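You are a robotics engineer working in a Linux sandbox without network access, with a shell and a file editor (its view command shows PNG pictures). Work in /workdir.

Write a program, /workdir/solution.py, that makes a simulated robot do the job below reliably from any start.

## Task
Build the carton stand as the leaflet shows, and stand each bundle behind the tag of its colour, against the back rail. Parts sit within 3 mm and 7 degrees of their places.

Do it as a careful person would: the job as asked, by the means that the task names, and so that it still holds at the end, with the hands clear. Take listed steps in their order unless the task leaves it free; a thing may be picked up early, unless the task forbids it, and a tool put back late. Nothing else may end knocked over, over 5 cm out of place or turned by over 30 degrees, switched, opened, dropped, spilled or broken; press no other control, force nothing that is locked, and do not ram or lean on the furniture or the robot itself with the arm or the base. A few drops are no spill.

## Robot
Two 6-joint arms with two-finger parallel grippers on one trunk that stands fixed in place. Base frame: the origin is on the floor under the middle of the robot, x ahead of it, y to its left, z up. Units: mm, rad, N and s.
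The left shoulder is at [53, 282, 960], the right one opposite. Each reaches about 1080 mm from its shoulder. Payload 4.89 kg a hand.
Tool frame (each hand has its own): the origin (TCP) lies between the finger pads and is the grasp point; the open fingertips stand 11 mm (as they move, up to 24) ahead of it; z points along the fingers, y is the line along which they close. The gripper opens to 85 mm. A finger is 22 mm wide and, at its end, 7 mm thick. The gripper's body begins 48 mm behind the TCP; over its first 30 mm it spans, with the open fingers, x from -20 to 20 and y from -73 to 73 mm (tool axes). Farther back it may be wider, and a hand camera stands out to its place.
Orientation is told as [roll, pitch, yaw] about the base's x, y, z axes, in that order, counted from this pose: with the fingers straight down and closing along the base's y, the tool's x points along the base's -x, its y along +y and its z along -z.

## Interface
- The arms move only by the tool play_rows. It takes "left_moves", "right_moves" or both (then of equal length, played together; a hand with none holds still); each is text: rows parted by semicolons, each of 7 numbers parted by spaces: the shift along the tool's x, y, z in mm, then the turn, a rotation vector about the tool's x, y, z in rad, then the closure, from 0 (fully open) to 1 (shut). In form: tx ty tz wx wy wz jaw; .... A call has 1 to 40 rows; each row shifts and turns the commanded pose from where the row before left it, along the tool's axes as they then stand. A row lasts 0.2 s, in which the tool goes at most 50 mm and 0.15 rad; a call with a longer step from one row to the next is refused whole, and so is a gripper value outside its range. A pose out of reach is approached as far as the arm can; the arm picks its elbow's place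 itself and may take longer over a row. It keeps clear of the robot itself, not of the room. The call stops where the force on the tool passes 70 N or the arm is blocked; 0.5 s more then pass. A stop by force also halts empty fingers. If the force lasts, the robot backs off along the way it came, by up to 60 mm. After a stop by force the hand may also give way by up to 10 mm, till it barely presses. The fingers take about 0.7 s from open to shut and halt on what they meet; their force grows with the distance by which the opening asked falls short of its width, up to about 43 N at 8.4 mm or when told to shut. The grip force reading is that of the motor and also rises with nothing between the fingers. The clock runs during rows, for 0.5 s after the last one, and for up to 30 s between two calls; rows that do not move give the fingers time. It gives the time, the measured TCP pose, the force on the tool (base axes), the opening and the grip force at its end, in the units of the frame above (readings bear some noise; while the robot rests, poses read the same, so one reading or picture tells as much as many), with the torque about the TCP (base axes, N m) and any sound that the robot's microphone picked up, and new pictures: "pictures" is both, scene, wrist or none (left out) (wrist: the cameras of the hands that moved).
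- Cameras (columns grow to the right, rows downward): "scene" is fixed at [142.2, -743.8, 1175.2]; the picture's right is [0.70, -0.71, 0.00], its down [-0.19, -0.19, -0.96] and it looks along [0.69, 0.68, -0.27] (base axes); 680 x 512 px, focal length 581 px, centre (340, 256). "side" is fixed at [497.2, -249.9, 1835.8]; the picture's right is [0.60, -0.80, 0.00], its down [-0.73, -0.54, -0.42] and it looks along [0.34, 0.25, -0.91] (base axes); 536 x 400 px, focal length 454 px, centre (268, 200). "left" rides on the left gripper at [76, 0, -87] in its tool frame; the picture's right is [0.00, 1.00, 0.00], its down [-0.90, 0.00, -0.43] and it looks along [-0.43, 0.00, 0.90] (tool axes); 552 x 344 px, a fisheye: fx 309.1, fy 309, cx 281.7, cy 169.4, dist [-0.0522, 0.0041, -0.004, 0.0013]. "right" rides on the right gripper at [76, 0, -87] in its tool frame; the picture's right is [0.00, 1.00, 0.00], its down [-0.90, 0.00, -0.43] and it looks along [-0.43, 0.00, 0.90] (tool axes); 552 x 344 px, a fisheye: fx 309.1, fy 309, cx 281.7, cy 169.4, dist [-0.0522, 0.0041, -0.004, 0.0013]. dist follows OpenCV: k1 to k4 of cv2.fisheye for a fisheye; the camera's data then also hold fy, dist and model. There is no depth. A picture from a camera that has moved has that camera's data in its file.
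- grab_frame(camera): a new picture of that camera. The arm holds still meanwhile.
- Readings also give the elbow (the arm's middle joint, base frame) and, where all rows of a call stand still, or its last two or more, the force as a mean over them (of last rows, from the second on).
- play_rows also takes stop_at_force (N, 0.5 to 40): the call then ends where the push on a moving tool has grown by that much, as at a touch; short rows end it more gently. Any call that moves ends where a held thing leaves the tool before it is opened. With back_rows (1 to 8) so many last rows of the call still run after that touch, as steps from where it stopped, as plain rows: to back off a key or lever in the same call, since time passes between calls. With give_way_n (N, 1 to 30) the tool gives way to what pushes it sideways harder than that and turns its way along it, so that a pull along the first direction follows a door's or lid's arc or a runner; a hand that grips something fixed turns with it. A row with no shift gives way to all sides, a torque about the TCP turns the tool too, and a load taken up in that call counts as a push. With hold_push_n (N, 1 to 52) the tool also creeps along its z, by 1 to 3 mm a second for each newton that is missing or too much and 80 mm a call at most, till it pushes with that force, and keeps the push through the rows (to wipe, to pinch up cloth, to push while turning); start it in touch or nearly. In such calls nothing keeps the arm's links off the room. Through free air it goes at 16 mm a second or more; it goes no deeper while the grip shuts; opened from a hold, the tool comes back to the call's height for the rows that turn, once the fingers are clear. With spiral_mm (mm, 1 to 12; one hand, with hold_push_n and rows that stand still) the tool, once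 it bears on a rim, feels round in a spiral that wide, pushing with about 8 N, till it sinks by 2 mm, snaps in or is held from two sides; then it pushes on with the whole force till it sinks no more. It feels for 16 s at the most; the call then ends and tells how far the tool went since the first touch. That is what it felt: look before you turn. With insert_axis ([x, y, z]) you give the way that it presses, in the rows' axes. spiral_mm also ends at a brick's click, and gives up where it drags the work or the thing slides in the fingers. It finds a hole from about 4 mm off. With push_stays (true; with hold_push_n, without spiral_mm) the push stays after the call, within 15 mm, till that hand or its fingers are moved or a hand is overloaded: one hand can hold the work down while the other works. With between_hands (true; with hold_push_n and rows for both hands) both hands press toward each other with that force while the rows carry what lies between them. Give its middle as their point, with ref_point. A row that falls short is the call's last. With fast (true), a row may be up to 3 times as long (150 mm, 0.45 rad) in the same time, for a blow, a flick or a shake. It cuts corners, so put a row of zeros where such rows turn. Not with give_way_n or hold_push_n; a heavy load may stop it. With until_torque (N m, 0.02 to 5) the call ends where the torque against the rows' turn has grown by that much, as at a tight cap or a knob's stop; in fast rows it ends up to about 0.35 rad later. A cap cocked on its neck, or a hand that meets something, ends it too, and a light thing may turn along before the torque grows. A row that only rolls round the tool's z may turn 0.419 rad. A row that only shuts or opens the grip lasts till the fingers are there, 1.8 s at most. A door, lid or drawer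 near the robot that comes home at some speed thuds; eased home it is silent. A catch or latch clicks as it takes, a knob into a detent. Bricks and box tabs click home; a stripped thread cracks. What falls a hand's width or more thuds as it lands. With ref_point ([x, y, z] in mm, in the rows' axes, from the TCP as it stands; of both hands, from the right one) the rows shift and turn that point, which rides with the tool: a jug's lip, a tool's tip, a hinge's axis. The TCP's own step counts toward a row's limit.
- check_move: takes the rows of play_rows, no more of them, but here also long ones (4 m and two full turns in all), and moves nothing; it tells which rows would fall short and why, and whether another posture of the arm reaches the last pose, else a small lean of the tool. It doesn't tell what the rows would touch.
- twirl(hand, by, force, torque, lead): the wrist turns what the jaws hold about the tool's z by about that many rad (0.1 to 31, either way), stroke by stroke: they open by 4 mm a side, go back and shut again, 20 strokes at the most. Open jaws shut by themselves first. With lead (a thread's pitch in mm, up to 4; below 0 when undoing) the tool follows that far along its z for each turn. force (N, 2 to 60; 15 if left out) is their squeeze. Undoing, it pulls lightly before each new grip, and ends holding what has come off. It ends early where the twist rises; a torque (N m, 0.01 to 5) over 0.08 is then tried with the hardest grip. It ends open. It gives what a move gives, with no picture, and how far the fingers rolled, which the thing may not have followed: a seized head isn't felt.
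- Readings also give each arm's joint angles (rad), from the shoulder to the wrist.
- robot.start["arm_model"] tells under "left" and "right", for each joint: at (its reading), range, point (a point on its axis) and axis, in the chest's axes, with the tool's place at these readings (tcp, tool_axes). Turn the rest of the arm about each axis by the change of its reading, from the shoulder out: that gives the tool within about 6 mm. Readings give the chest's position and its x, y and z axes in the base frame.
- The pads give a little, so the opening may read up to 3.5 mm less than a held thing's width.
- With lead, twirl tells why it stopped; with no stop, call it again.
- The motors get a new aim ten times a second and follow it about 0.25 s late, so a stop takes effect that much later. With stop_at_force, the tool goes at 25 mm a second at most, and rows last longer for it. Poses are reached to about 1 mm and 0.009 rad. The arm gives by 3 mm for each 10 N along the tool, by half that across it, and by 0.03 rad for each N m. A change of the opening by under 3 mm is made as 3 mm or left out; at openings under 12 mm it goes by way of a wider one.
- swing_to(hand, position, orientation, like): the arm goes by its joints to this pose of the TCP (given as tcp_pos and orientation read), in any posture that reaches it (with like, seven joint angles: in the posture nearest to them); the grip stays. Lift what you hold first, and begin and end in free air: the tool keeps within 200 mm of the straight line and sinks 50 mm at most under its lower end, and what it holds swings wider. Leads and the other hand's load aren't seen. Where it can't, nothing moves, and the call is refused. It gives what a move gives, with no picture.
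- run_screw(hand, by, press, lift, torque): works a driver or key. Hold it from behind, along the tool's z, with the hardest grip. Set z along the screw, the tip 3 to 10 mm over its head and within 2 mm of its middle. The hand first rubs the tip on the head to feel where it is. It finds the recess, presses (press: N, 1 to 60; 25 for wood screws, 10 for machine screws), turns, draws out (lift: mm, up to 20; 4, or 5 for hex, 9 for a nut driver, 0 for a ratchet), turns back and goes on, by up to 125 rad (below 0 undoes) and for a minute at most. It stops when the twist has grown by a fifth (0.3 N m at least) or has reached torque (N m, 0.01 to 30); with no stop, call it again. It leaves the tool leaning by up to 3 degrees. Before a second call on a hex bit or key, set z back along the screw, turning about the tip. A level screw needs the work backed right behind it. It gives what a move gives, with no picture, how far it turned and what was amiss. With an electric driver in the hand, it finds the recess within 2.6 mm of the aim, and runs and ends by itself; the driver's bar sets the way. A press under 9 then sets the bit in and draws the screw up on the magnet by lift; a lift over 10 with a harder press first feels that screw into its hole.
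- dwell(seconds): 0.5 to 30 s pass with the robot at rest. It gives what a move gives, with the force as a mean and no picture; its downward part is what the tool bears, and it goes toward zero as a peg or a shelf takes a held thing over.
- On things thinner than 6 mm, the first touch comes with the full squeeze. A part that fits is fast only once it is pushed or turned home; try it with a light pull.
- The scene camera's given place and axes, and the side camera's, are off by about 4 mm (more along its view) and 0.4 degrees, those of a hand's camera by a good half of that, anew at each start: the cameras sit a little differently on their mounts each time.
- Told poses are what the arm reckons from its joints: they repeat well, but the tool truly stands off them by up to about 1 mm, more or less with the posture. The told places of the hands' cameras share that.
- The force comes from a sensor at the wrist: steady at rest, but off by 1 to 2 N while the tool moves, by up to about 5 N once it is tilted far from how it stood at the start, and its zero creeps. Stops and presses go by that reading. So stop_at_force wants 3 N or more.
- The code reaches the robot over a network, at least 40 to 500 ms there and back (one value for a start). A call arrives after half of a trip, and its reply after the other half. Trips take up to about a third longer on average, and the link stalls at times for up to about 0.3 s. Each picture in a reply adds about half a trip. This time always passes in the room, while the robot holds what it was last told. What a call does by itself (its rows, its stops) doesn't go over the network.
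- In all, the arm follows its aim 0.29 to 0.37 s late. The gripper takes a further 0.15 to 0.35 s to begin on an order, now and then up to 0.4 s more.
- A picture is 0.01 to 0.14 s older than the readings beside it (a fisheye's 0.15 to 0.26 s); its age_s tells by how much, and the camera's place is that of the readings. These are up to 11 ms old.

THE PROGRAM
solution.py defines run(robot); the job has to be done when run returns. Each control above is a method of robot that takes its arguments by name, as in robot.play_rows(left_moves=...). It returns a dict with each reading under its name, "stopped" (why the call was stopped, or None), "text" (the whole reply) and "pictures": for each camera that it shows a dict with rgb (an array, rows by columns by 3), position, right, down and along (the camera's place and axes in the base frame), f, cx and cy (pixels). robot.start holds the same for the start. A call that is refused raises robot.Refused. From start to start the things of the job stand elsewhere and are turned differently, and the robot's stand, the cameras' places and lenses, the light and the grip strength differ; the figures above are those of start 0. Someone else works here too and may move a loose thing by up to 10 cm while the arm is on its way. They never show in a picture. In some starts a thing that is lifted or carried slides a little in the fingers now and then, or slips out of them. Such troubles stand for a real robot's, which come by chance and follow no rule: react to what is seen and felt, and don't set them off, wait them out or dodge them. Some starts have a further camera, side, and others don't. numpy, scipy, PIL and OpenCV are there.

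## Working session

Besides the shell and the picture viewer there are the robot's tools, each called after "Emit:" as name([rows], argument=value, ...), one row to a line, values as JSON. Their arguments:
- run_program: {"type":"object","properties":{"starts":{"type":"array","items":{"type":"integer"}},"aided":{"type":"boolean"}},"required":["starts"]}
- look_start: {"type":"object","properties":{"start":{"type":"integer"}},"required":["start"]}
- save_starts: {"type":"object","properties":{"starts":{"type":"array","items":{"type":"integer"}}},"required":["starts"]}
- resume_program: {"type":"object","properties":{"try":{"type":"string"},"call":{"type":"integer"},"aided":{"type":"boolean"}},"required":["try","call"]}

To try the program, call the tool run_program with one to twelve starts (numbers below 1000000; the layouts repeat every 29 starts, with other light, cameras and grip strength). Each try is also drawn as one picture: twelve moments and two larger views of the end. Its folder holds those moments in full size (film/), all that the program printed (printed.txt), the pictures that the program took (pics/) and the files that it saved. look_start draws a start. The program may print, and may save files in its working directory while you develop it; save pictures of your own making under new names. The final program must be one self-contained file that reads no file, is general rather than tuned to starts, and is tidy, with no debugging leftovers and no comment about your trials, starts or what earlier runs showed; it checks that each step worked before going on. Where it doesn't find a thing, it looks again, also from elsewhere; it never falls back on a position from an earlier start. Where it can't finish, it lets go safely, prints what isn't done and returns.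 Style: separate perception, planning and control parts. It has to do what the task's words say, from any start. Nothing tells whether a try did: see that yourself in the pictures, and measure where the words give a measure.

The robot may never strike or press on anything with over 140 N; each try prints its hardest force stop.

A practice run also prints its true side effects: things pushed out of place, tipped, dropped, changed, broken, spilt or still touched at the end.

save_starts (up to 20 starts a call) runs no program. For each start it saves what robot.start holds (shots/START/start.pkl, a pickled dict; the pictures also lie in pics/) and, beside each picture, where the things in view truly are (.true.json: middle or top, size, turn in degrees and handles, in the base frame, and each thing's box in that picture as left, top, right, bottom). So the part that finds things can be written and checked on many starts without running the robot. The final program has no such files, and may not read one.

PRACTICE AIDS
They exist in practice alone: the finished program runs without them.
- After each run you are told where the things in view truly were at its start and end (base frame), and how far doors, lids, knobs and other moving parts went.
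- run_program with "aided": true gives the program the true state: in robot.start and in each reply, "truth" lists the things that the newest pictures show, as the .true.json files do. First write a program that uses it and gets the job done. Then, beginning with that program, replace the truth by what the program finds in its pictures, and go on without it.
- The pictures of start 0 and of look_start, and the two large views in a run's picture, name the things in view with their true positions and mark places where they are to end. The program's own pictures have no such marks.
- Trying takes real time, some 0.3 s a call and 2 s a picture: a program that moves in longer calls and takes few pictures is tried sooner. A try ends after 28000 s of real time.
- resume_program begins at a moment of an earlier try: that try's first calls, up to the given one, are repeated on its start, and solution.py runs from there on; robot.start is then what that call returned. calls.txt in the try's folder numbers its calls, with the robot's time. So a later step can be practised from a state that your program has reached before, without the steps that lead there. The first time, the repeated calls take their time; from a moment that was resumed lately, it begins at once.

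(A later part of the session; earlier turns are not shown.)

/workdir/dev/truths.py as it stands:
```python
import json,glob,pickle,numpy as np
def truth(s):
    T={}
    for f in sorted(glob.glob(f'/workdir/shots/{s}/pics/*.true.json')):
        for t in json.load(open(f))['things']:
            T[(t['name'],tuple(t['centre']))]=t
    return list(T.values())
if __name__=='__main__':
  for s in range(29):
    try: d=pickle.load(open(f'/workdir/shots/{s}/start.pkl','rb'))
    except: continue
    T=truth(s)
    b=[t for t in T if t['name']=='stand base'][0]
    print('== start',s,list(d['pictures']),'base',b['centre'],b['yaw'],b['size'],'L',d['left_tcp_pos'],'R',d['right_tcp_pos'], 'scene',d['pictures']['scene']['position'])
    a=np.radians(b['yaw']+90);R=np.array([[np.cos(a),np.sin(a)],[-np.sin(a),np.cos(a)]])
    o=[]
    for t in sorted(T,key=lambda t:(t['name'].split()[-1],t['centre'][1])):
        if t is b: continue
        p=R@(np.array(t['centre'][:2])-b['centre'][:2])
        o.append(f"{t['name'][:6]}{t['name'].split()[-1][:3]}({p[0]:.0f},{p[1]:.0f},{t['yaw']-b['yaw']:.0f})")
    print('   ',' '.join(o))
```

```bash
cd /workdir; cat src/f_control.py src/g_job.py; cat dev/hooks.py
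```

```text
# ======================================================================================
# Control
# ======================================================================================

ROWS_PER_CALL = 40
BRISK, CARRYING, CAREFUL, CREEPING = 40.0, 30.0, 5.0, 2.0  # mm a row
SWING = 0.12  # rad a row


def glide(a, b, stride):
    """One pose for each row on the straight way from a to b; fast ways begin and end gently."""
    distance, angle = gap_between(a, b)
    rows = max(distance / stride, angle / min(SWING, stride / 150))
    steps = np.ones(int(rows) + 1)
    if stride > CAREFUL and rows > 0.3:
        steps = np.r_[0.3, 0.7, np.ones(max(0, int(np.ceil(rows - 2)))), 0.7, 0.3]
    return [between(a, b, share) for share in np.cumsum(steps) / steps.sum()]


class Driver:
    """Plays motions on the robot and keeps the arms' state up to date from its replies."""

    def __init__(self, robot, arms):
        self.robot, self.arms = robot, arms
        self.read(robot.start)
        self.aims = {hand: arm.tool for hand, arm in arms.items()}  # the poses that the arms were last told
        self.jaws = {hand: float(np.clip(1 - arm.gap / FULL_GAP, 0, 1)) for hand, arm in arms.items()}

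    def read(self, reply):
        for hand, arm in self.arms.items():
            rotation = Rotation.from_euler("xyz", reply[f"{hand}_orientation"]).as_matrix() @ FINGERS_DOWN
            arm.tool, arm.gap = pose(reply[f"{hand}_tcp_pos"], rotation), reply[f"{hand}_finger_gap"]
            arm.force = np.array(reply[f"{hand}_contact_force"])
            if arm.held:
                arm.held.pose = arm.tool @ arm.in_hand

    def look(self, arm):
        picture = self.robot.grab_frame(camera=arm.hand)["pictures"][arm.hand]
        view = View(picture, arm, self.arms.values())
        arm.lens = view.lens
        return view

    def play(self, arm, poses, **options):
        """Plays one call that leads through the poses; gives the reply."""
        rows = []
        for a, b in zip([self.aims[arm.hand], *poses], poses):
            step = inverse(a) @ b
            rows.append(" ".join(f"{n:.5f}" for n in (*step[:3, 3], *rotvec_of(step[:3, :3]), self.jaws[arm.hand])))
        reply = self.robot.play_rows(**{f"{arm.hand}_moves": ";".join(rows)}, **options)
        self.read(reply)
        self.aims[arm.hand] = arm.tool if reply["stopped"] else poses[-1]
        return reply

    def move(self, arm, legs, guard=None):
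        """Goes straight to each (pose, stride) in turn; gives why the arm stopped short, or None.

        With a guard, in N, it stops at a touch of that force.
        """
        poses = [self.aims[arm.hand]]
        for corner, stride in legs:
            poses += glide(poses[-1], corner, stride)
        poses = [*poses[1:], poses[-1]]
        for first in range(0, len(poses), ROWS_PER_CALL):
            options = {"stop_at_force": guard} if guard else {}
            stopped = self.play(arm, poses[first:first + ROWS_PER_CALL], **options)["stopped"]
            if stopped:
                return stopped
        return None

    def travel(self, arm, corners):
        """Moves through free air, and then trues the told pose by where the arm came to rest."""
        stopped = self.move(arm, [(corner, CARRYING if arm.held else BRISK) for corner in corners])
        distance, angle = gap_between(self.aims[arm.hand], arm.tool)
        self.aims[arm.hand] = between(self.aims[arm.hand], arm.tool, 1.0 if distance > 2 or angle > 0.015 else 0.4)
        return stopped or ("out of reach" if distance > 8 else None)

    def set_gap(self, arm, gap):
        self.jaws[arm.hand] = float(np.clip(1 - gap / FULL_GAP, 0, 1))
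        self.play(arm, [self.aims[arm.hand]] * 3)

    def feel_for_hole(self, arm):
        """Presses the held part down and feels round until it sinks in."""
        down = arm.tool[:3, :3].T @ -Z
        self.play(arm, [self.aims[arm.hand]] * 3, hold_push_n=10, spiral_mm=4, insert_axis=down.tolist())
        self.aims[arm.hand] = arm.tool


# ======================================================================================
# The job
# ======================================================================================

BENCH_LEVELS = (760, 720, 800, 680, 840)  # the heights at which the board is looked for
BENCH_SPOTS = ((850, 0), (850, -300), (850, 300), (650, 0), (650, -400), (650, 400))
SIDE_SPOTS = ((0, 270), (-130, 200), (0, 450), (-150, 400))  # from the base, to each hand's side
CALIBRATION_LOOKS = ((0, 15), (90, 0), (0, 45), (-90, 0), (150, -30))  # yaw and pitch of the hand, in degrees
BUNDLE_SQUEEZE = 5.0  # mm by which the opening asked falls short of a bundle: a moderate grip
TOLERANCE = (2.0, 5 * DEG)


class Trouble(Exception):
    """A step did not go as planned."""


class Job:
    def __init__(self, robot):
        self.scene = Scene()
        self.driver = Driver(robot, self.scene.arms)

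    # ---- Getting about ----

    def travel(self, arm, *goals):
        """Takes the arm to the first of the goals that it has a way to; the other arm makes room if need be."""
        other = self.scene.other(arm)
        for last_chance in (False, True):
            for goal in goals:
                corners = route(self.scene, arm, goal)
                if corners is not None:
                    stopped = self.driver.travel(arm, corners)
                    if stopped:
                        raise Trouble(f"the {arm.hand} arm was stopped on its way: {stopped}")
                    return
            if last_chance or other.held or not self.park(other):
                raise Trouble(f"the {arm.hand} arm has no clear way")

    def park(self, arm):
        corners = route(self.scene, arm, rest_pose(self.scene, arm.hand))
        return corners is not None and not self.driver.travel(arm, corners)

    def glance(self, arm, target, distance, yaw=0, pitch=15):
        """A view of the target from about this distance, with the hand turned about so."""
        wanted = turn(yaw * DEG * Z) @ turn(-pitch * DEG * Y) @ FINGERS_DOWN
        candidates = viewpoints(arm.hand, np.asarray(target, float), (distance, 1.2 * distance))
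        self.travel(arm, *best_viewpoints(space_of(self.scene, arm), arm, candidates,
                                          lambda tool: 4 * np.linalg.norm(rotvec_of(tool[:3, :3] @ wanted.T))))
        return self.driver.look(arm)

    # ---- Finding the kit ----

    def find_base(self):
        scene, views = self.scene, []
        lowest = min(arm.tool[2, 3] for arm in scene.arms.values())
        scene.fence = Boxes.spanning((0, 2000, -2000, 2000, 0, lowest - 45), (950, 2000, -2000, 2000, 0, 2000))
        for x, y in BENCH_SPOTS:
            arm = scene.arms["left" if y > 0 else "right"]
            views.append(self.glance(arm, (x, y, BENCH_LEVELS[0]), 400))
            if locate_base(scene, views, BENCH_LEVELS, (500, 1100, -600, 600)):
                return
        raise Trouble("the base was not found")

    def survey(self):
        """Finds the base, trues both cameras on it and finds all the other parts."""
        scene = self.scene
        self.find_base()
        scene.fence_in()
        centre, views = scene.base.pose[:3, 3], []
        for arm in sorted(scene.arms.values(), key=lambda arm: np.linalg.norm(arm.tool[:3, 3] - centre)):
            side = 1 if arm.hand == "left" else -1
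            views += [self.glance(arm, centre, 290, side * yaw, pitch) for yaw, pitch in CALIBRATION_LOOKS]
            views.append(self.glance(arm, centre + [0, side * 270, 0], 330))
        calibrate(scene, views)
        self.find_parts(views)

    def find_parts(self, views):
        """Locates each part whose place is not known, and takes further views as long as one is missing."""
        scene = self.scene
        x, y, z = scene.base.pose[:3, 3]
        groups = [[part] for part in (*scene.bundles, scene.rail)] + [scene.hoops] + [[tag] for tag in scene.tags]
        for ahead, aside in (*SIDE_SPOTS, (None, None)):
            for group in groups:
                missing = [part for part in group if part.pose is None]
                if missing:
                    locate(scene, missing, views, (x - 330, x + 230, y - 560, y + 560))
            scene.fence_in()
            missing = [part.name for part in scene.parts if part.pose is None]
            if not missing:
                return
            if ahead is not None:
                views = views + [self.glance(scene.arms[hand], (x + ahead, y + side * aside, z), 300, side * 30, 30)
                                 for hand, side in zip(HANDS, (1, -1))]
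        raise Trouble(f"not found: {', '.join(missing)}")

    # ---- Moving one part ----

    def watch(self, watcher, part, tool, grip, passing=()):
        """Places the free hand where it sees the base and the part, held with the tool at this pose."""
        poses = watching_poses(self.scene, watcher, part, tool @ grip.in_hand, tool, grip.width, passing)
        if not poses or poses[0] is not watcher.tool:
            self.travel(watcher, *poses)

    def pick(self, plan):
        """Takes the part up; False where it has moved since the plan was made."""
        scene, driver, part, grip = self.scene, self.driver, plan.part, plan.grip
        arm, planned = scene.arms[plan.hand], part.pose
        self.travel(arm, plan.pick.free)
        driver.set_gap(arm, plan.pick.opening)
        put_down = scene.base.pose @ plan.place @ inverse(grip.in_hand)
        self.watch(scene.other(arm), part, plan.put.lifted, grip,
                   (planned @ inverse(grip.in_hand), plan.pick.lifted, put_down, plan.put.free))
        if not track(scene, part, [driver.look(arm)]):
            raise Trouble(f"the {part.name} is no longer where it was")
        distance, angle = gap_between(planned, part.pose)
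        if distance > 4 or angle > 4 * DEG:
            return False
        correction = part.pose @ inverse(planned)
        grasp = part.pose @ inverse(grip.in_hand)
        if driver.move(arm, [(correction @ plan.pick.free, CREEPING), (grasp, CAREFUL)], guard=6):
            raise Trouble(f"the fingers met something on the way to the {part.name}")
        driver.set_gap(arm, grip.width - BUNDLE_SQUEEZE if part.kind == "bundle" else 0)
        if not grip.width - 3.5 < arm.gap < grip.width + 2:
            raise Trouble(f"the fingers did not close on the {part.name}")
        arm.held, arm.in_hand, part.seat = part, inverse(arm.tool) @ part.pose, None
        stopped = driver.move(arm, [(correction @ plan.pick.lifted, CAREFUL)])
        if stopped:
            raise Trouble(f"the {part.name} could not be lifted: {stopped}")
        return True

    def measure_in_hand(self, arm):
        """Finds how the held part truly lies in the hand, against the base as both cameras see it."""
        views = [self.driver.look(each) for each in self.scene.arms.values()]
        seen = fit_on_base(self.scene, arm.held, views, arm.held.pose)
        if seen is None:
            raise Trouble(f"the {arm.held.name} was not seen over the base")
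        arm.held.pose = self.scene.base.pose @ seen
        arm.in_hand = inverse(arm.tool) @ arm.held.pose

    def lower(self, arm, place, feeling):
        """Lowers the held part straight into its place; tells whether it got there."""
        part, driver = arm.held, self.driver
        goal = self.scene.base.pose @ place @ inverse(arm.in_hand)
        height = (arm.tool - goal)[2, 3]
        upright = place[2, 2] > 0.9999
        if part.kind == "bundle":
            short = -4 * self.scene.base.pose[:3, 0]
            if driver.move(arm, [(shifted(goal, short + height * Z), CREEPING), (shifted(goal, short + 2 * Z), CAREFUL)], guard=5):
                return False
            driver.move(arm, [(shifted(goal, 2 * Z - short / 8), CREEPING / 2)], guard=4)
            driver.move(arm, [(shifted(driver.aims[arm.hand], -3.5 * Z), CREEPING / 2)], guard=5)
        else:
            driver.move(arm, [(shifted(goal, (height - 5) * Z), CREEPING)], guard=8)
            driver.move(arm, [(shifted(goal, -1.0 * upright * Z), CREEPING)], guard=8)
            if feeling and (arm.tool - goal)[2, 3] > 2.5:
                driver.feel_for_hole(arm)
        return (arm.tool - goal)[2, 3] < 2.5

    def put(self, plan):
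        scene, driver, part = self.scene, self.driver, plan.part
        arm = scene.arms[plan.hand]
        over = inverse(scene.base.pose) @ plan.put.lifted @ plan.grip.in_hand
        way_back = (plan.put.free - scene.base.pose @ plan.place @ inverse(plan.grip.in_hand))[:3, 3]
        self.travel(arm, plan.put.lifted)
        for attempt in range(4):
            self.measure_in_hand(arm)
            if self.lower(arm, plan.place, feeling=attempt > 0):
                break
            driver.move(arm, [(scene.base.pose @ over @ inverse(arm.in_hand), CAREFUL)])
        else:
            raise Trouble(f"the {part.name} did not go in")
        arm.held = None
        driver.set_gap(arm, plan.put.opening)
        driver.move(arm, [(shifted(driver.aims[arm.hand], way_back), 2 * CAREFUL)])
        place = min(part.places, key=lambda place: sum(gap_between(place, plan.place)))
        part.seat = fit_on_base(scene, part, [driver.look(each) for each in scene.arms.values()], scene.base.pose @ place)
        if part.seat is None:
            raise Trouble(f"the {part.name} was not seen in its place")
        scene.set_base(scene.base.pose)

    # ---- The leaflet's steps ----

    @staticmethod
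    def in_place(part):
        return part.seat is not None and any(np.all(np.less(gap_between(part.seat, place), TOLERANCE)) for place in part.places)

    def next_plan(self):
        """The plan for the next part in the leaflet's order; None once all are in place."""
        scene = self.scene
        tallest_first = sorted(scene.bundles, key=lambda bundle: -bundle.shape.middle[2])
        nearest_first = sorted(scene.hoops, key=lambda hoop: gap_between(hoop.pose, scene.base.pose)[0])
        for step in (nearest_first, [scene.rail], scene.tags, tallest_first):
            waiting = [part for part in step if not self.in_place(part)]
            for part in waiting:
                taken = [other.seat for other in step if other is not part and other.seat is not None]
                places = [place for place in part.places if all(abs((place - seat)[1, 3]) > 20 for seat in taken)]
                places.sort(key=lambda place: -round(gap_between(scene.base.pose @ place, part.pose)[0]))
                plan = plan_transfer(scene, part, places[:2]) or plan_transfer(scene, part, places[2:])
                if plan:
                    return plan
            if waiting:
                raise Trouble(f"no hand can take the {waiting[0].name} to its place")
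        return None

    def build(self):
        self.survey()
        for _ in range(30):
            plan = self.next_plan()
            if plan is None:
                break
            if self.pick(plan):
                self.put(plan)
        for arm in self.scene.arms.values():
            self.park(arm)


def run(robot):
    job = Job(robot)
    try:
        job.build()
    except Trouble as trouble:
        print(f"Stopped: {trouble}")


# ---------------- dev hooks ----------------
import time as _t, pickle as _pk, traceback as _tb
np.set_printoptions(precision=2, suppress=True, linewidth=220)
def _P6(p): return None if p is None else np.r_[p[:3,3],rotvec_of(p[:3,:3])/DEG]
_S={'clock':0,'n':0,'views':0}
def _log(*a): print('[%3d %5.0fs]'%(_S['n'],_S['clock']),*a,flush=True)
_play=Driver.play
def _dplay(self,arm,poses,**o):
    r=_play(self,arm,poses,**o);_S['clock']=r['clock'];_S['n']+=1
    e=twist_between(poses[-1],arm.tool)
    extra=[x for x in r['text'].split('\n') if not x.startswith(('left_','right_','chest','clock','left joints','right joints','stopped')) and x.strip()]
    if o or r['stopped'] or extra or np.linalg.norm(e[:3])>1.5 or _VERBOSE:
        _log('   play',arm.hand,len(poses),o or '','at',arm.tool[:3,3],'err',np.r_[e[:3],e[3:]/DEG],'F',arm.force,'gap',arm.gap,r[arm.hand+'_grip_force'],(r['stopped'] or '')[:130],extra or '')
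    return r
Driver.play=_dplay
_VERBOSE=True
_look=Driver.look
def _dlook(self,arm):
    v=_look(self,arm);_S['n']+=1;v.n=_S['n']
    sc=_S['job'].scene
    _S.setdefault('snaps',{})[v.n]=dict(hand=arm.hand,arms={h:(a.tool,a.gap,a.camera_fix) for h,a in sc.arms.items()},parts={p.name:(p.pose,p.level,p.seat,(p.holder.centres,p.holder.halves,p.holder.axes)) for p in sc.parts})
    return v
Driver.look=_dlook
_fit=fit
def fit(views,items,others,reaches=(6,4,2.5,1.5,1),mounts=None):
    r=_fit(views,items,others,reaches,mounts)
    if len(views)<=3 or mounts is not None:
        for it,f in zip(items,r):
            d=twist_between(it[1],f.pose)
            _log('   fit',it[0].kind,it[0].tint,[getattr(v,'n',0) for v in views],'sup %.2f n %d'%(f.support,f.count),'moved',np.r_[d[:3],d[3:]/DEG],'sd',np.r_[f.spread[:3],f.spread[3:]/DEG])
    if mounts: _log('mounts',{h:_P6(m) for h,m in mounts.items()})
    return r
def _wrap(cls,name,before=None,after=None):
    f=getattr(cls,name)
    def g(self,*a,**k):
        if before: before(self,*a,**k)
        r=f(self,*a,**k)
        if after: after(self,r,*a,**k)
        return r
    setattr(cls,name,g)
def _desc(self,pl):
    if pl is None: return
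    sc=self.scene
    t=pl.part.pose@inverse(pl.grip.in_hand);u=sc.base.pose@pl.place@inverse(pl.grip.in_hand)
    site=apply(inverse(pl.grip.in_hand),[0,0,fingertip(pl.grip.width)-PAD_DEPTH])
    _log('PLAN %-13s %-5s cost %4.1f site %s w%2d tilt %2.0f roll %4.0f/%4.0f str %3.0f/%3.0f room %.1f/%.1f open %d/%d lean %.0f'%(pl.part.name,pl.hand,pl.cost,np.round(site),pl.grip.width,np.arccos(-t[2,2])/DEG,posture(pl.hand,t).roll/DEG,posture(pl.hand,u).roll/DEG,posture(pl.hand,t).stretch,posture(pl.hand,u).stretch,pl.pick.room,pl.put.room,pl.pick.opening,pl.put.opening,np.arccos(min(1,pl.place[2,2]))/DEG),'cpu %.0f'%_t.process_time())
_wrap(Job,'next_plan',after=_desc)
def _dump(self,*a,**k):
    for p in self.scene.parts: _log('PART',p.name,_P6(p.pose))
_wrap(Job,'find_parts',after=_dump)
def _seat(self,r,plan):
    p=plan.part;pl=min(p.places,key=lambda q:sum(gap_between(q,p.seat)));d=twist_between(pl,p.seat)
    _log('SEAT',p.name,np.r_[d[:3],d[3:]/DEG],'base',_P6(self.scene.base.pose))
_wrap(Job,'put',after=_seat)
_wrap(Job,'__init__',after=lambda self,r,*a:_S.update(job=self))
_Tinit=Trouble.__init__
def _tinit(self,*a):
    _Tinit(self,*a);_log('TROUBLE',*a)
Trouble.__init__=_tinit
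_run=run
def run(robot):
    try: _run(robot)
    except Exception: _tb.print_exc(file=__import__('sys').stdout)
    finally:
        _pk.dump(_S.get('snaps'),open('snaps.pkl','wb'));_log('END cpu %.0f'%_t.process_time())
```

```bash
cd /workdir; ls dev runs; cat dev/fake.py; cat dev/replay.py; cat dev/dry.py; cat dev/util.py
```

```text
dev:
a.png
b.png
build.sh
cam0.py
dbg1.py
dry.py
fake.py
hooks.py
kin0.py
lib0.py
m0.pkl
main.py
replay.py
sheet.py
sil.py
t1.py
t2.py
t3.py
truths.py
util.py

runs:
002_start1
004_start0
005_start0
006_start0
007_start0
008_start0
"""kinematic dry run: perception replaced by truth"""
import sys;sys.path.insert(0,'/workdir/dev')
from dry import *
class Fake:
    Refused=RuntimeError
    def __init__(s,n):
        s.start=pickle.load(open(f'/workdir/shots/{n}/start.pkl','rb'));s.clock=0;s.calls=0;s.pics=0
        s.T={h:pose(s.start[h+'_tcp_pos'],FINGERS_DOWN) for h in HANDS};s.gap={h:85. for h in HANDS};s.width=0;s.jaw={h:0 for h in HANDS}
    def play_rows(s,left_moves=None,right_moves=None,**k):
        h='left' if left_moves else 'right';rows=[np.array(r.split(),float) for r in (left_moves or right_moves).split(';')]
        assert len(rows)<=40
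        for r in rows:
            assert np.linalg.norm(r[:3])<=50 and np.linalg.norm(r[3:6])<=.15,r
            s.T[h]=s.T[h]@pose(r[:3],turn(r[3:6]));s.clock+=max(.2,np.linalg.norm(r[:3])/25 if k else 0)
            if posture(h,s.T[h]).stretch>816: print('  !! stretch',posture(h,s.T[h]).stretch)
        if r[6]!=s.jaw[h]: s.gap[h]=max(85*(1-r[6]),s.width if 85*(1-r[6])<s.width else 0);s.clock+=.7
        s.jaw[h]=r[6];s.clock+=.8;s.calls+=1
        o=dict(stopped=None,text='',clock=s.clock)
        for h in HANDS: o.update({h+'_tcp_pos':s.T[h][:3,3],h+'_orientation':Rotation.from_matrix(s.T[h][:3,:3]@FINGERS_DOWN).as_euler('xyz'),h+'_finger_gap':s.gap[h],h+'_contact_force':[0,0,0],h+'_grip_force':0})
        return o
    def grab_frame(s,camera):
        s.pics+=1;c=s.T[camera]@CAMERA_ON_TOOL
        return dict(pictures={camera:dict(s.start['pictures'][camera],position=c[:3,3],down=c[:3,1],along=c[:3,2])})
def go(n,verbose=False):
    tr=scene_of(n);R=Fake(n)
    def lb(sc,*a): note_resting(sc,sc.base,tr.base.pose,758);return True
    def loc(sc,parts,*a):
        for p in parts:
            q=[q for q in tr.parts if q.name==p.name][0];note_resting(sc,p,q.pose,q.level)
    main.locate_base=lb;main.locate=loc;main.calibrate=lambda *a:None;main.track=lambda *a:True
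    main.fit_on_base=lambda sc,p,v,g:inverse(sc.base.pose)@g
    job=Job(R);np_=job.next_plan
    def nx():
        pl=np_()
        if pl:
            R.width=pl.grip.width
            if verbose: print('%4.0f'%R.clock,desc(job.scene,pl))
        return pl
    job.next_plan=nx
    pk=job.park
    def park(a):
        r=pk(a);R.parks=getattr(R,'parks',0)+1
        if verbose: print('   park',a.hand,r)
        return r
    job.park=park
    t=time.time()
    try: job.build();res='ok'
    except Trouble as e: res='TROUBLE %s after %s'%(e,[p.name for p in job.scene.parts if p.seat is not None][-1:])
    print(n,res,'sim %.0f calls %d pics %d parks %d cpu %.0f'%(R.clock,R.calls,R.pics,getattr(R,'parks',0),time.time()-t),flush=True)
if __name__=='__main__':
    for n in sys.argv[1:]: go(int(n),len(sys.argv)==2)
from util import *
class Run:
    def __init__(s,name):
        s.dir=glob.glob(f'/workdir/runs/{name}*')[0];s.snaps=pickle.load(open(s.dir+'/snaps.pkl','rb'))
    def scene(s,n):
        d=s.snaps[n];sc=Scene()
        for h,(t,g,f) in d['arms'].items(): sc.arms[h].tool,sc.arms[h].gap,sc.arms[h].camera_fix=t,g,f
        for p in sc.parts:
            p.pose,p.level,p.seat,h=d['parts'][p.name];p.holder=Boxes(*h)
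        if sc.base.pose is not None: sc.fence_in()
        return sc
    def file(s,n):
        fs=sorted(f for f in glob.glob(s.dir+'/pics/*.png') if '/000_' not in f and f.endswith(('left.png','right.png')))
        return fs[len(fs)-len(s.snaps)+sorted(s.snaps).index(n)]
    def view(s,n,fix_from=None):
        sc=s.scene(n);h=s.snaps[n]['hand'];f=s.file(n)
        if fix_from: sc.arms[h].camera_fix=s.snaps[fix_from]['arms'][h][2]
        d=json.load(open(f[:-4]+'.json'));d['rgb']=cv2.imread(f)[...,::-1].copy()
        v=View(d,sc.arms[h],sc.arms.values());v.n=n;return v
    def show(s,ns,cols=2,scale=1.5,at=None):
        ims=[]
        for n in ns:
            sc=s.scene(at or n);v=s.view(n)
            im=draw(v,[(p.shape,p.pose) for p in sc.located()],Boxes.joined(p.holder for p in sc.parts),s=scale)
            cv2.putText(im,str(n)+v.hand,(4,16),0,.6,(0,255,255),1);ims.append(im)
        tile(ims,cols)
def part(sc,name): return [p for p in sc.parts if p.name==name][0]
if __name__=='__main__':
    r=Run(sys.argv[1]);ns=list(map(int,sys.argv[2:]));r.show(ns,2 if len(ns)<=4 else 3,1.5 if len(ns)<=4 else 1)
from util import *
from truths import truth
def scene_of(s):
    sc=Scene();T=truth(s)
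    d=pickle.load(open(f'/workdir/shots/{s}/start.pkl','rb'))
    for h,a in sc.arms.items():
        a.tool=pose(d[h+'_tcp_pos'],FINGERS_DOWN);a.lens=Lens(d['pictures'][h])
    hs=list(sc.hoops)
    for t in T:
        n=t['name'];yaw=(t['yaw']+90)*DEG;c=t['centre']
        if n=='stand base': sc.base.level=758;sc.set_base(pose((c[0],c[1],780),turn(yaw*Z)));continue
        if n=='wire hoop':p=hs.pop(0)
        elif n=='back rail':p=sc.rail
        elif 'size tag' in n:p=[q for q in sc.tags if q.shape.tint==n.split()[0]][0]
        elif 'bundle' in n:p=[q for q in sc.bundles if q.shape.tint==n.split('-')[0]][0]
        else: continue
        note_resting(sc,p,pose((c[0],c[1],t['foot_top_z'][0]),turn(yaw*Z)),t['foot_top_z'][0])
    sc.fence_in()
    return sc
def desc(sc,pl):
    if pl is None: return 'NONE'
    t=pl.part.pose@inverse(pl.grip.in_hand);u=sc.base.pose@pl.place@inverse(pl.grip.in_hand)
    site=apply(inverse(pl.grip.in_hand),[0,0,fingertip(pl.grip.width)-PAD_DEPTH])
    return '%-13s %-5s cost %4.1f site %s w%2d tilt %2.0f roll %4.0f/%4.0f str %3.0f/%3.0f room %.1f/%.1f open %d/%d lean %.0f turn %.0f'%(pl.part.name,pl.hand,pl.cost,np.round(site),pl.grip.width,np.arccos(-t[2,2])/DEG,posture(pl.hand,t).roll/DEG,posture(pl.hand,u).roll/DEG,posture(pl.hand,t).stretch,posture(pl.hand,u).stretch,pl.pick.room,pl.put.room,pl.pick.opening,pl.put.opening,np.arccos(min(1,pl.place[2,2]))/DEG,gap_between(pl.part.pose,sc.base.pose@pl.place)[1]/DEG)
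def seat(sc,p,place):
    p.seat=min(p.places,key=lambda q:sum(gap_between(q,place)));sc.set_base(sc.base.pose)
if __name__=='__main__':
  for s in map(int,sys.argv[1:]):
    sc=scene_of(s);print('==',s,P6(sc.base.pose))
    mid=np.mean([h.pose[:3,3] for h in sc.hoops],0)
    cols=sorted(HOLE_COLUMNS,key=lambda y:-np.linalg.norm(apply(sc.base.pose,(25,y,0))-mid))
    hoops=sorted(sc.hoops,key=lambda h:np.linalg.norm(h.pose[:3,3]-sc.base.pose[:3,3]))
    todo=[(h,[q for q in h.places if q[1,3]==y]) for h,y in zip(hoops,cols)]+[(p,p.places) for p in [sc.rail,*sc.tags,*[sc.bundles[k] for k in (2,3,0,1)]]]
    for p,places in todo:
        t=time.time();pl=plan_transfer(sc,p,places);print(desc(sc,pl),'%.1fs'%(time.time()-t),flush=True)
        seat(sc,p,pl.place if pl else places[0])
import sys;sys.path.insert(0,'/workdir/dev')
from main import *
import main,json,pickle,glob,time
np.set_printoptions(precision=2,suppress=True,linewidth=200)
def loadview(f,gap=85,fix=None):
    d=json.load(open(f[:-4]+'.json'));d['rgb']=cv2.imread(f)[...,::-1].copy()
    a=Arm('left' if 'left' in f else 'right');a.gap=gap
    if fix: a.camera_fix=fix[a.hand]
    a.tool=pose(d['position'],frame(np.array(d['down']),np.array(d['along'])))@inverse(CAMERA_ON_TOOL)
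    v=View(d,a,[a]);v.tool=a.tool;return v
def draw(v,items,others=Boxes(),s=2,crop=None,boxes=False):
    im=cv2.resize(np.clip(v.rgb*1.1,0,255).astype('u1'),None,fx=s,fy=s,interpolation=cv2.INTER_CUBIC)
    for k,(sh,w) in enumerate(items):
        rest=[a.boxes.at(b) for j,(a,b) in enumerate(items) if j!=k]
        e=find_edges(v,v.pose,sh,w,Boxes.joined([others,v.blind,*rest]),1)
        for p,f,m in zip(v.project(e.points),e.found,e.miss):
            cv2.circle(im,tuple(np.round((p+.5)*s-.5).astype(int)),1,(0,255,0) if f and abs(m)<1.2 else (255,0,255),-1)
    if boxes:
        for p in v.project(v.blind.only(slice(0,14)).skin(5)): cv2.circle(im,tuple(np.round((p+.5)*s).astype(int)),0,(0,255,255),-1)
    if crop: im=im[crop[1]*s:crop[3]*s,crop[0]*s:crop[2]*s]
    return im[...,::-1].copy()
def tile(ims,cols,out='/workdir/dev/a.png'):
    h=max(i.shape[0] for i in ims);w=max(i.shape[1] for i in ims)
    S=np.zeros(((len(ims)+cols-1)//cols*h,cols*w,3),'u1')
    for k,i in enumerate(ims): S[k//cols*h:k//cols*h+i.shape[0],k%cols*w:k%cols*w+i.shape[1]]=i
    cv2.imwrite(out,S)
def P6(p): return np.r_[p[:3,3],rotvec_of(p[:3,:3])/DEG]
```

```bash
cd /workdir; cut -c1-230 runs/008*/printed.txt | sed -n 1,200p | grep -v "play.*err.*F" | head -80; cat /tmp/f1.txt | cut -c1-200 | tail -40
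```

```text
[  2     3s]    fit base yellow [2] sup 1.00 n 255 moved [ 9.79 -0.11 -6.09  0.    0.26  2.23] sd [0.82 0.8  0.95 0.2  0.18 0.12]
[  2     3s]    fit base yellow [2] sup 1.00 n 255 moved [-0.16  0.02  0.15  0.01  0.09 -0.01] sd [0.82 0.8  0.95 0.19 0.18 0.12]
[  2     3s]    fit base yellow [2] sup 0.39 n 256 moved [-0.36  0.19  0.1   0.03  0.03  0.02] sd [0.88 0.84 1.08 0.24 0.2  0.17]
[  2     3s]    fit base yellow [2] sup 0.33 n 256 moved [-0.33  0.12  0.23  0.02  0.06 -0.01] sd [0.89 0.84 1.09 0.24 0.2  0.18]
[  2     3s]    fit base yellow [2] sup 0.38 n 256 moved [-0.37  0.04  0.11  0.02  0.03 -0.06] sd [0.88 0.84 1.08 0.24 0.2  0.18]
[  2     3s]    fit base yellow [2] sup 1.00 n 255 moved [-10.19  11.88  33.86  -0.     0.26  -2.77] sd [0.82 0.8  0.95 0.2  0.18 0.12]
[  2     3s]    fit base yellow [2] sup 1.00 n 255 moved [-0.18  0.03  0.21  0.01  0.09 -0.01] sd [0.82 0.8  0.95 0.19 0.18 0.12]
[  2     3s]    fit base yellow [2] sup 0.39 n 256 moved [-0.4   0.18  0.15  0.03  0.03  0.02] sd [0.88 0.84 1.08 0.24 0.2  0.17]
[  2     3s]    fit base yellow [2] sup 0.33 n 256 moved [-0.36  0.13  0.3   0.02  0.06 -0.01] sd [0.89 0.84 1.09 0.24 0.2  0.18]
[  2     3s]    fit base yellow [2] sup 0.38 n 256 moved [-0.39  0.04  0.16  0.02  0.03 -0.06] sd [0.88 0.83 1.08 0.24 0.2  0.18]
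[  2     3s]    fit base yellow [2] sup 0.28 n 254 moved [-0.12 -0.89 -6.65 -0.05  0.25  1.9 ] sd [0.97 0.96 1.38 0.26 0.23 0.25]
[  2     3s]    fit base yellow [2] sup 0.30 n 254 moved [ 1.36 -0.76 -2.11 -0.03  0.12  0.27] sd [0.97 1.07 1.51 0.26 0.24 0.23]
[  2     3s]    fit base yellow [2] sup 0.24 n 256 moved [-3.53  1.24  2.32  0.04  0.02  0.22] sd [0.98 1.17 1.61 0.26 0.27 0.23]
[  2     3s]    fit base yellow [2] sup 0.24 n 256 moved [-3.13  0.51  1.3   0.1  -0.13  0.31] sd [0.88 0.94 1.26 0.25 0.23 0.22]
[  2     3s]    fit base yellow [2] sup 0.35 n 256 moved [-1.28 -1.26 -1.55  0.17 -0.32  0.38] sd [0.92 0.79 1.07 0.25 0.22 0.21]
[  2     3s]    fit base yellow [2] sup 0.34 n 255 moved [-2.16 11.68 34.7   0.   -0.06 -2.68] sd [2.08 2.49 4.71 0.28 0.27 0.24]
[  2     3s]    fit base yellow [2] sup 0.37 n 255 moved [-4.29  5.84 11.26 -0.01  0.04 -0.03] sd [2.41 2.95 5.44 0.28 0.27 0.22]
[  2     3s]    fit base yellow [2] sup 0.21 n 256 moved [ 0.18 -1.99 -3.86  0.01  0.03 -0.02] sd [1.22 1.33 2.4  0.28 0.27 0.26]
[  2     3s]    fit base yellow [2] sup 0.18 n 256 moved [ 0.18 -2.04 -3.9   0.    0.02 -0.05] sd [1.23 1.37 2.45 0.28 0.27 0.26]
[  2     3s]    fit base yellow [2] sup 0.20 n 256 moved [-4.22  3.96  7.76  0.    0.02 -0.05] sd [1.73 2.09 3.84 0.28 0.27 0.24]
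[  2     3s]    fit base yellow [2] sup 0.28 n 255 moved [-2.4  -1.03 -1.43  0.06  0.06  2.18] sd [0.86 0.79 1.5  0.26 0.27 0.2 ]
[  2     3s]    fit base yellow [2] sup 0.28 n 255 moved [-0.56 -0.25  1.79  0.    0.02  0.08] sd [0.85 0.78 1.44 0.26 0.26 0.19]
[  2     3s]    fit base yellow [2] sup 0.22 n 256 moved [-0.03 -0.05 -0.95 -0.01  0.03  0.08] sd [0.85 0.78 1.24 0.26 0.25 0.21]
[  2     3s]    fit base yellow [2] sup 0.17 n 256 moved [-0.07 -0.06 -0.53 -0.01  0.02  0.05] sd [0.89 0.79 1.5  0.27 0.26 0.23]
[  2     3s]    fit base yellow [2] sup 0.21 n 254 moved [ 0.63  0.26 -3.13  0.02 -0.07 -0.01] sd [0.84 0.78 1.27 0.27 0.24 0.22]
[ 27    68s]    fit base yellow [4, 6, 8, 10, 13, 15, 17, 19, 21, 23, 25, 27] sup 0.99 n 2837 moved [ 1.01 -1.77  5.1   0.02 -0.02 -0.27] sd [0.35 0.23 0.68 0.06 0.06 0.09]
[ 27    68s] mounts {'left': array([-0.03,  0.81,  0.75, -0.1 ,  0.04,  0.08]), 'right': array([-0.2 ,  1.07, -3.27, -0.38, -0.17,  0.2 ])}
[ 31    82s] PART base [898.64 -81.86 781.16   0.    -0.     1.95]
[ 31    82s] PART hoop 1 [912.6   98.77 762.96  -0.    -0.     1.84]
[ 31    82s] PART hoop 2 [909.36 188.79 762.96  -0.     0.     1.89]
[ 31    82s] PART hoop 3 [907.81 233.71 762.96  -0.     0.     1.94]
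[ 31    82s] PART hoop 4 [911.   143.8  762.96  -0.     0.     1.84]
[ 31    82s] PART hoop 5 [906.34 278.81 762.96  -0.     0.     1.92]
[ 31    82s] PART back rail [733.74 -87.56 759.16  -0.     0.     1.95]
[ 31    82s] PART green tag [780.68 151.99 763.16  -0.     0.     0.97]
[ 31    82s] PART blue tag [ 993.82 -459.12  763.16    0.     -0.     77.03]
[ 31    82s] PART orange tag [782.96  87.55 763.16  -0.    -0.     1.4 ]
[ 31    82s] PART red tag [778.22 216.1  763.16  -0.     0.     1.68]
[ 31    82s] PART green bundle [ 896.46 -322.88  759.16    0.     -0.      1.88]
[ 31    82s] PART blue bundle [ 900.54 -454.55  759.16    0.      0.      1.82]
[ 31    82s] PART orange bundle [ 894.54 -256.95  759.16    0.     -0.      1.93]
[ 31    82s] PART red bundle [ 899.18 -389.1   759.16   -0.     -0.      1.92]
[ 31    82s] PLAN hoop 1        right cost  5.6 site [ 0.  0. 83.] w 6 tilt 30 roll   22/   5 str 793/679 room 9.2/4.3 open 24/17 lean 0 cpu 11
[ 35    93s]    fit hoop dark [35] sup 0.83 n 86 moved [-3.01 -0.09  0.11 -0.07 -0.02 -0.04] sd [2.98 0.7  0.96 0.21 0.34 0.18]
[ 41   105s]    fit base yellow [40, 41] sup 1.00 n 162 moved [-0.73  0.31  0.09  0.01  0.12  0.03] sd [0.59 0.6  0.51 0.12 0.13 0.11]
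[ 41   105s]    fit hoop dark [40, 41] sup 0.84 n 67 moved [ 0.58 -0.48  3.2  -0.13  0.31 -1.62] sd [1.65 0.62 1.93 0.16 2.44 0.19]
[ 46   111s]    fit base yellow [45, 46] sup 1.00 n 154 moved [-0.15  0.04  0.22  0.01  0.11  0.01] sd [0.59 0.61 0.51 0.12 0.14 0.12]
[ 46   111s]    fit hoop dark [45, 46] sup 0.85 n 68 moved [-5.22 -0.15 -2.78 -0.16  2.81  0.06] sd [1.49 0.62 1.83 0.19 2.37 0.17]
[ 53   131s]    fit base yellow [52, 53] sup 1.00 n 168 moved [ 0.18 -0.23  0.23  0.03  0.08 -0.07] sd [0.61 0.61 0.51 0.12 0.13 0.13]
[ 53   131s]    fit hoop dark [52, 53] sup 0.97 n 80 moved [-0.58  0.12  2.38  2.49 -0.68  0.07] sd [3.06 0.67 2.26 0.25 3.03 0.19]
[ 53   131s] SEAT hoop 1 [-0.6   0.4   2.24  2.43 -0.84  0.14] base [897.94 -81.74 781.16   0.     0.     1.92]
[ 53   131s] PLAN hoop 1        right cost  5.4 site [ 0.  0. 83.] w 6 tilt 21 roll    5/  18 str 706/789 room 3.7/9.2 open 13/24 lean 0 cpu 13
[ 57   139s]    fit hoop dark [57] sup 0.84 n 82 moved [-8.5  -3.01 -0.3   0.63 -0.02 -0.17] sd [2.75 0.75 0.96 0.27 0.34 0.18]
[ 57   139s] PLAN hoop 1        right cost  4.2 site [ 0.  0. 83.] w 6 tilt 20 roll    5/  18 str 704/789 room 5.7/9.2 open 17/24 lean 0 cpu 13
[ 60   144s]    fit hoop dark [60] sup 0.68 n 87 moved [-4.   -0.52  0.07 -0.04 -0.03 -0.52] sd [4.05 0.74 0.98 0.28 0.34 0.21]
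[ 60   144s] TROUBLE the hoop 1 is no longer where it was
Stopped: the hoop 1 is no longer where it was
[ 60   144s] END cpu 14
1 ok sim 529 calls 174 pics 83 parks 4 cpu 15
2 ok sim 527 calls 174 pics 83 parks 5 cpu 15
3 ok sim 536 calls 174 pics 83 parks 6 cpu 17
4 ok sim 517 calls 174 pics 83 parks 5 cpu 14
5 ok sim 550 calls 175 pics 83 parks 6 cpu 16
6 ok sim 530 calls 175 pics 83 parks 6 cpu 18
7 TROUBLE the right arm has no clear way after ['red bundle'] sim 421 calls 143 pics 69 parks 3 cpu 15
8 ok sim 524 calls 174 pics 83 parks 5 cpu 13
9 ok sim 549 calls 175 pics 83 parks 7 cpu 19
10 TROUBLE the right arm has no clear way after ['red bundle'] sim 426 calls 142 pics 69 parks 3 cpu 13
11 ok sim 538 calls 175 pics 83 parks 5 cpu 14
12 ok sim 535 calls 174 pics 83 parks 6 cpu 15
13 TROUBLE the left arm has no clear way after ['red tag'] sim 422 calls 132 pics 64 parks 3 cpu 12
14 TROUBLE the right arm has no clear way after ['red bundle'] sim 424 calls 142 pics 69 parks 3 cpu 13
15 TROUBLE the right arm has no clear way after ['red bundle'] sim 427 calls 142 pics 69 parks 3 cpu 12
16 ok sim 528 calls 175 pics 83 parks 7 cpu 15
17 ok sim 508 calls 174 pics 83 parks 3 cpu 13
18 ok sim 537 calls 174 pics 83 parks 6 cpu 14
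19 TROUBLE the right arm has no clear way after ['red bundle'] sim 425 calls 142 pics 69 parks 3 cpu 14
20 ok sim 540 calls 176 pics 83 parks 5 cpu 17
21 TROUBLE the left arm has no clear way after ['hoop 5'] sim 104 calls 28 pics 18 parks 2 cpu 4
22 ok sim 528 calls 174 pics 83 parks 6 cpu 15
```

View /workdir/start0/pics/000_side.png

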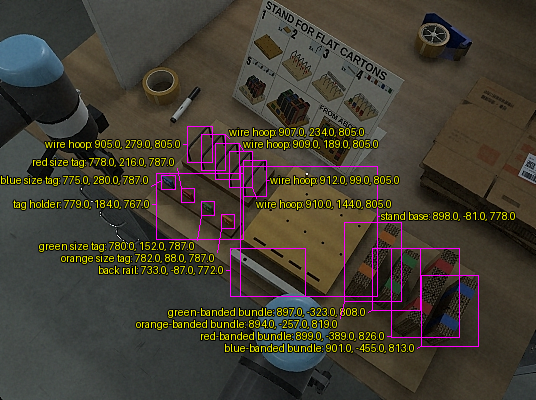

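```bash
cd /workdir; export OMP_NUM_THREADS=1; python dev/replay.py 008 35 40 41 53; sed -n '/PLAN/,$p' runs/008*/printed.txt | cut -c1-250 | head -40
```

```text
[ 31    82s] PLAN hoop 1        right cost  5.6 site [ 0.  0. 83.] w 6 tilt 30 roll   22/   5 str 793/679 room 9.2/4.3 open 24/17 lean 0 cpu 11
[ 32    87s]    play left 13  at [ 499.1  335.  1039.5] err [-0.9  -1.    0.34 -0.   -0.    0.17] F [-0.6 -0.9  1.2] gap 85.3 0.1  
[ 33    91s]    play right 14  at [879.9  97.8 900.9] err [-1.09  0.04  0.17  0.   -0.02 -0.12] F [ 0.1  0.5 -0.3] gap 85.3 0.1  
[ 34    93s]    play right 3  at [879.9  97.9 900.8] err [-0.65  0.13  0.    0.1  -0.01 -0.01] F [ 0.1  0.4 -0.1] gap 24.0 0.1  
[ 35    93s]    fit hoop dark [35] sup 0.83 n 86 moved [-3.01 -0.09  0.11 -0.07 -0.02 -0.04] sd [2.98 0.7  0.96 0.21 0.34 0.18]
[ 36    97s]    play right 13 {'stop_at_force': 6} at [903.   99.1 857.7] err [ 0.03  0.63  0.27  0.1  -0.02 -0.14] F [-0.6  1.   0.8] gap 24.0 0.0  
[ 37    99s]    play right 3  at [902.9  99.1 857.7] err [-0.07  0.63  0.27  0.1  -0.02 -0.14] F [-0.2  1.1  0.9] gap 5.9 41.6  
[ 38   101s]    play right 8  at [902.8  99.  887.2] err [-0.17  0.53 -0.23  0.1  -0.02 -0.14] F [-0.3  0.8 -0.6] gap 5.9 41.8  
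[ 39   105s]    play right 13  at [ 920.4 -185.1  884.6] err [-0.13  0.08 -1.03  0.   -0.02  0.17] F [ 0.4  1.1 -0.2] gap 5.9 41.7  
[ 41   105s]    fit base yellow [40, 41] sup 1.00 n 162 moved [-0.73  0.31  0.09  0.01  0.12  0.03] sd [0.59 0.6  0.51 0.12 0.13 0.11]
[ 41   105s]    fit hoop dark [40, 41] sup 0.84 n 67 moved [ 0.58 -0.48  3.2  -0.13  0.31 -1.62] sd [1.65 0.62 1.93 0.16 2.44 0.19]
[ 42   108s]    play right 4 {'stop_at_force': 8} at [ 919.5 -183.8  879.5] err [ 0.59  0.38 -0.1  -0.15  0.19 -0.07] F [-0.1  0.8  0. ] gap 5.9 41.4  
[ 43   110s]    play right 15 {'stop_at_force': 8} at [ 919.1 -183.5  875.4] err [ 0.19  0.68 23.72 -0.22 -0.22 -0.13] F [0.5 1.2 0.8] gap 5.9 41.9 stopped in row 7 (right hand): the force on the tool changed by as much as was asked; the commanded po
[ 44   111s]    play right 3  at [ 918.6 -184.6  881.8] err [-0.31 -0.42 -0.88  0.24  0.44  0.16] F [ 0.1  0.6 -0.3] gap 5.9 41.6  
[ 46   111s]    fit base yellow [45, 46] sup 1.00 n 154 moved [-0.15  0.04  0.22  0.01  0.11  0.01] sd [0.59 0.61 0.51 0.12 0.14 0.12]
[ 46   111s]    fit hoop dark [45, 46] sup 0.85 n 68 moved [-5.22 -0.15 -2.78 -0.16  2.81  0.06] sd [1.49 0.62 1.83 0.19 2.37 0.17]
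[ 47   114s]    play right 5 {'stop_at_force': 8} at [ 919.6 -184.7  877.1] err [ 0.06 -0.43  0.3   0.41  0.46  0.22] F [-0.1  0.8  0.8] gap 5.9 41.2  
[ 48   115s]    play right 13 {'stop_at_force': 8} at [ 920.  -184.7  876.3] err [ 0.46 -0.43 21.86  0.41  0.46  0.22] F [0.2 0.8 0.6] gap 5.9 41.2 stopped in row 5 (right hand): the force on the tool changed by as much as was asked; the commanded po
[ 49   126s]    play right 3 {'hold_push_n': 10, 'spiral_mm': 4, 'insert_axis': [0.5371039212546371, -0.011808839360359896, 0.8434334171028878]} at [ 917.6 -188.   854.4] err [ -2.4   -3.3  -21.9    0.61  -0.89  -1.63] F [0.4 0.7 2. ] gap 5.9 41.4 st
[ 50   128s]    play right 3  at [ 917.6 -187.9  854.4] err [0.  0.1 0.  0.  0.  0. ] F [0.2 0.8 0.6] gap 16.7 0.0  
[ 51   131s]    play right 8  at [ 893.  -188.6  897.3] err [ 0.39  0.25 -0.4   0.    0.    0.  ] F [0.1 0.3 0. ] gap 16.7 0.1  
[ 53   131s]    fit base yellow [52, 53] sup 1.00 n 168 moved [ 0.18 -0.23  0.23  0.03  0.08 -0.07] sd [0.61 0.61 0.51 0.12 0.13 0.13]
[ 53   131s]    fit hoop dark [52, 53] sup 0.97 n 80 moved [-0.58  0.12  2.38  2.49 -0.68  0.07] sd [3.06 0.67 2.26 0.25 3.03 0.19]
[ 53   131s] SEAT hoop 1 [-0.6   0.4   2.24  2.43 -0.84  0.14] base [897.94 -81.74 781.16   0.     0.     1.92]
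[ 53   131s] PLAN hoop 1        right cost  5.4 site [ 0.  0. 83.] w 6 tilt 21 roll    5/  18 str 706/789 room 3.7/9.2 open 13/24 lean 0 cpu 13
[ 54   134s]    play right 5  at [ 901.9 -191.3  905.3] err [-0.4   0.04 -0.07 -0.18  0.08 -0.02] F [-0.1  0.4  0. ] gap 16.7 0.1  
[ 55   135s]    play right 3  at [ 901.9 -191.3  905.2] err [-0.24  0.02 -0.14 -0.11 -0.01 -0.01] F [-0.2  0.3 -0.2] gap 12.7 0.1  
[ 56   139s]    play left 16  at [904.4 164.  902. ] err [-0.14  0.44 -0.14  0.06 -0.05  0.12] F [-1.1 -1.5  0.1] gap 85.3 0.1  
[ 57   139s]    fit hoop dark [57] sup 0.84 n 82 moved [-8.5  -3.01 -0.3   0.63 -0.02 -0.17] sd [2.75 0.75 0.96 0.27 0.34 0.18]
[ 57   139s] PLAN hoop 1        right cost  4.2 site [ 0.  0. 83.] w 6 tilt 20 roll    5/  18 str 704/789 room 5.7/9.2 open 17/24 lean 0 cpu 13
[ 58   142s]    play right 5  at [ 896.4 -188.5  905.4] err [ 0.73 -0.31  0.01  0.11  0.01  0.16] F [-0.2 -0.2  0.1] gap 12.7 0.1  
[ 59   144s]    play right 3  at [ 896.  -188.1  905.2] err [ 0.04  0.21 -0.19  0.06  0.    0.1 ] F [ 0.3  0.1 -0.1] gap 16.7 0.0  
[ 60   144s]    fit hoop dark [60] sup 0.68 n 87 moved [-4.   -0.52  0.07 -0.04 -0.03 -0.52] sd [4.05 0.74 0.98 0.28 0.34 0.21]
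[ 60   144s] TROUBLE the hoop 1 is no longer where it was
Stopped: the hoop 1 is no longer where it was
[ 60   144s] END cpu 14
```

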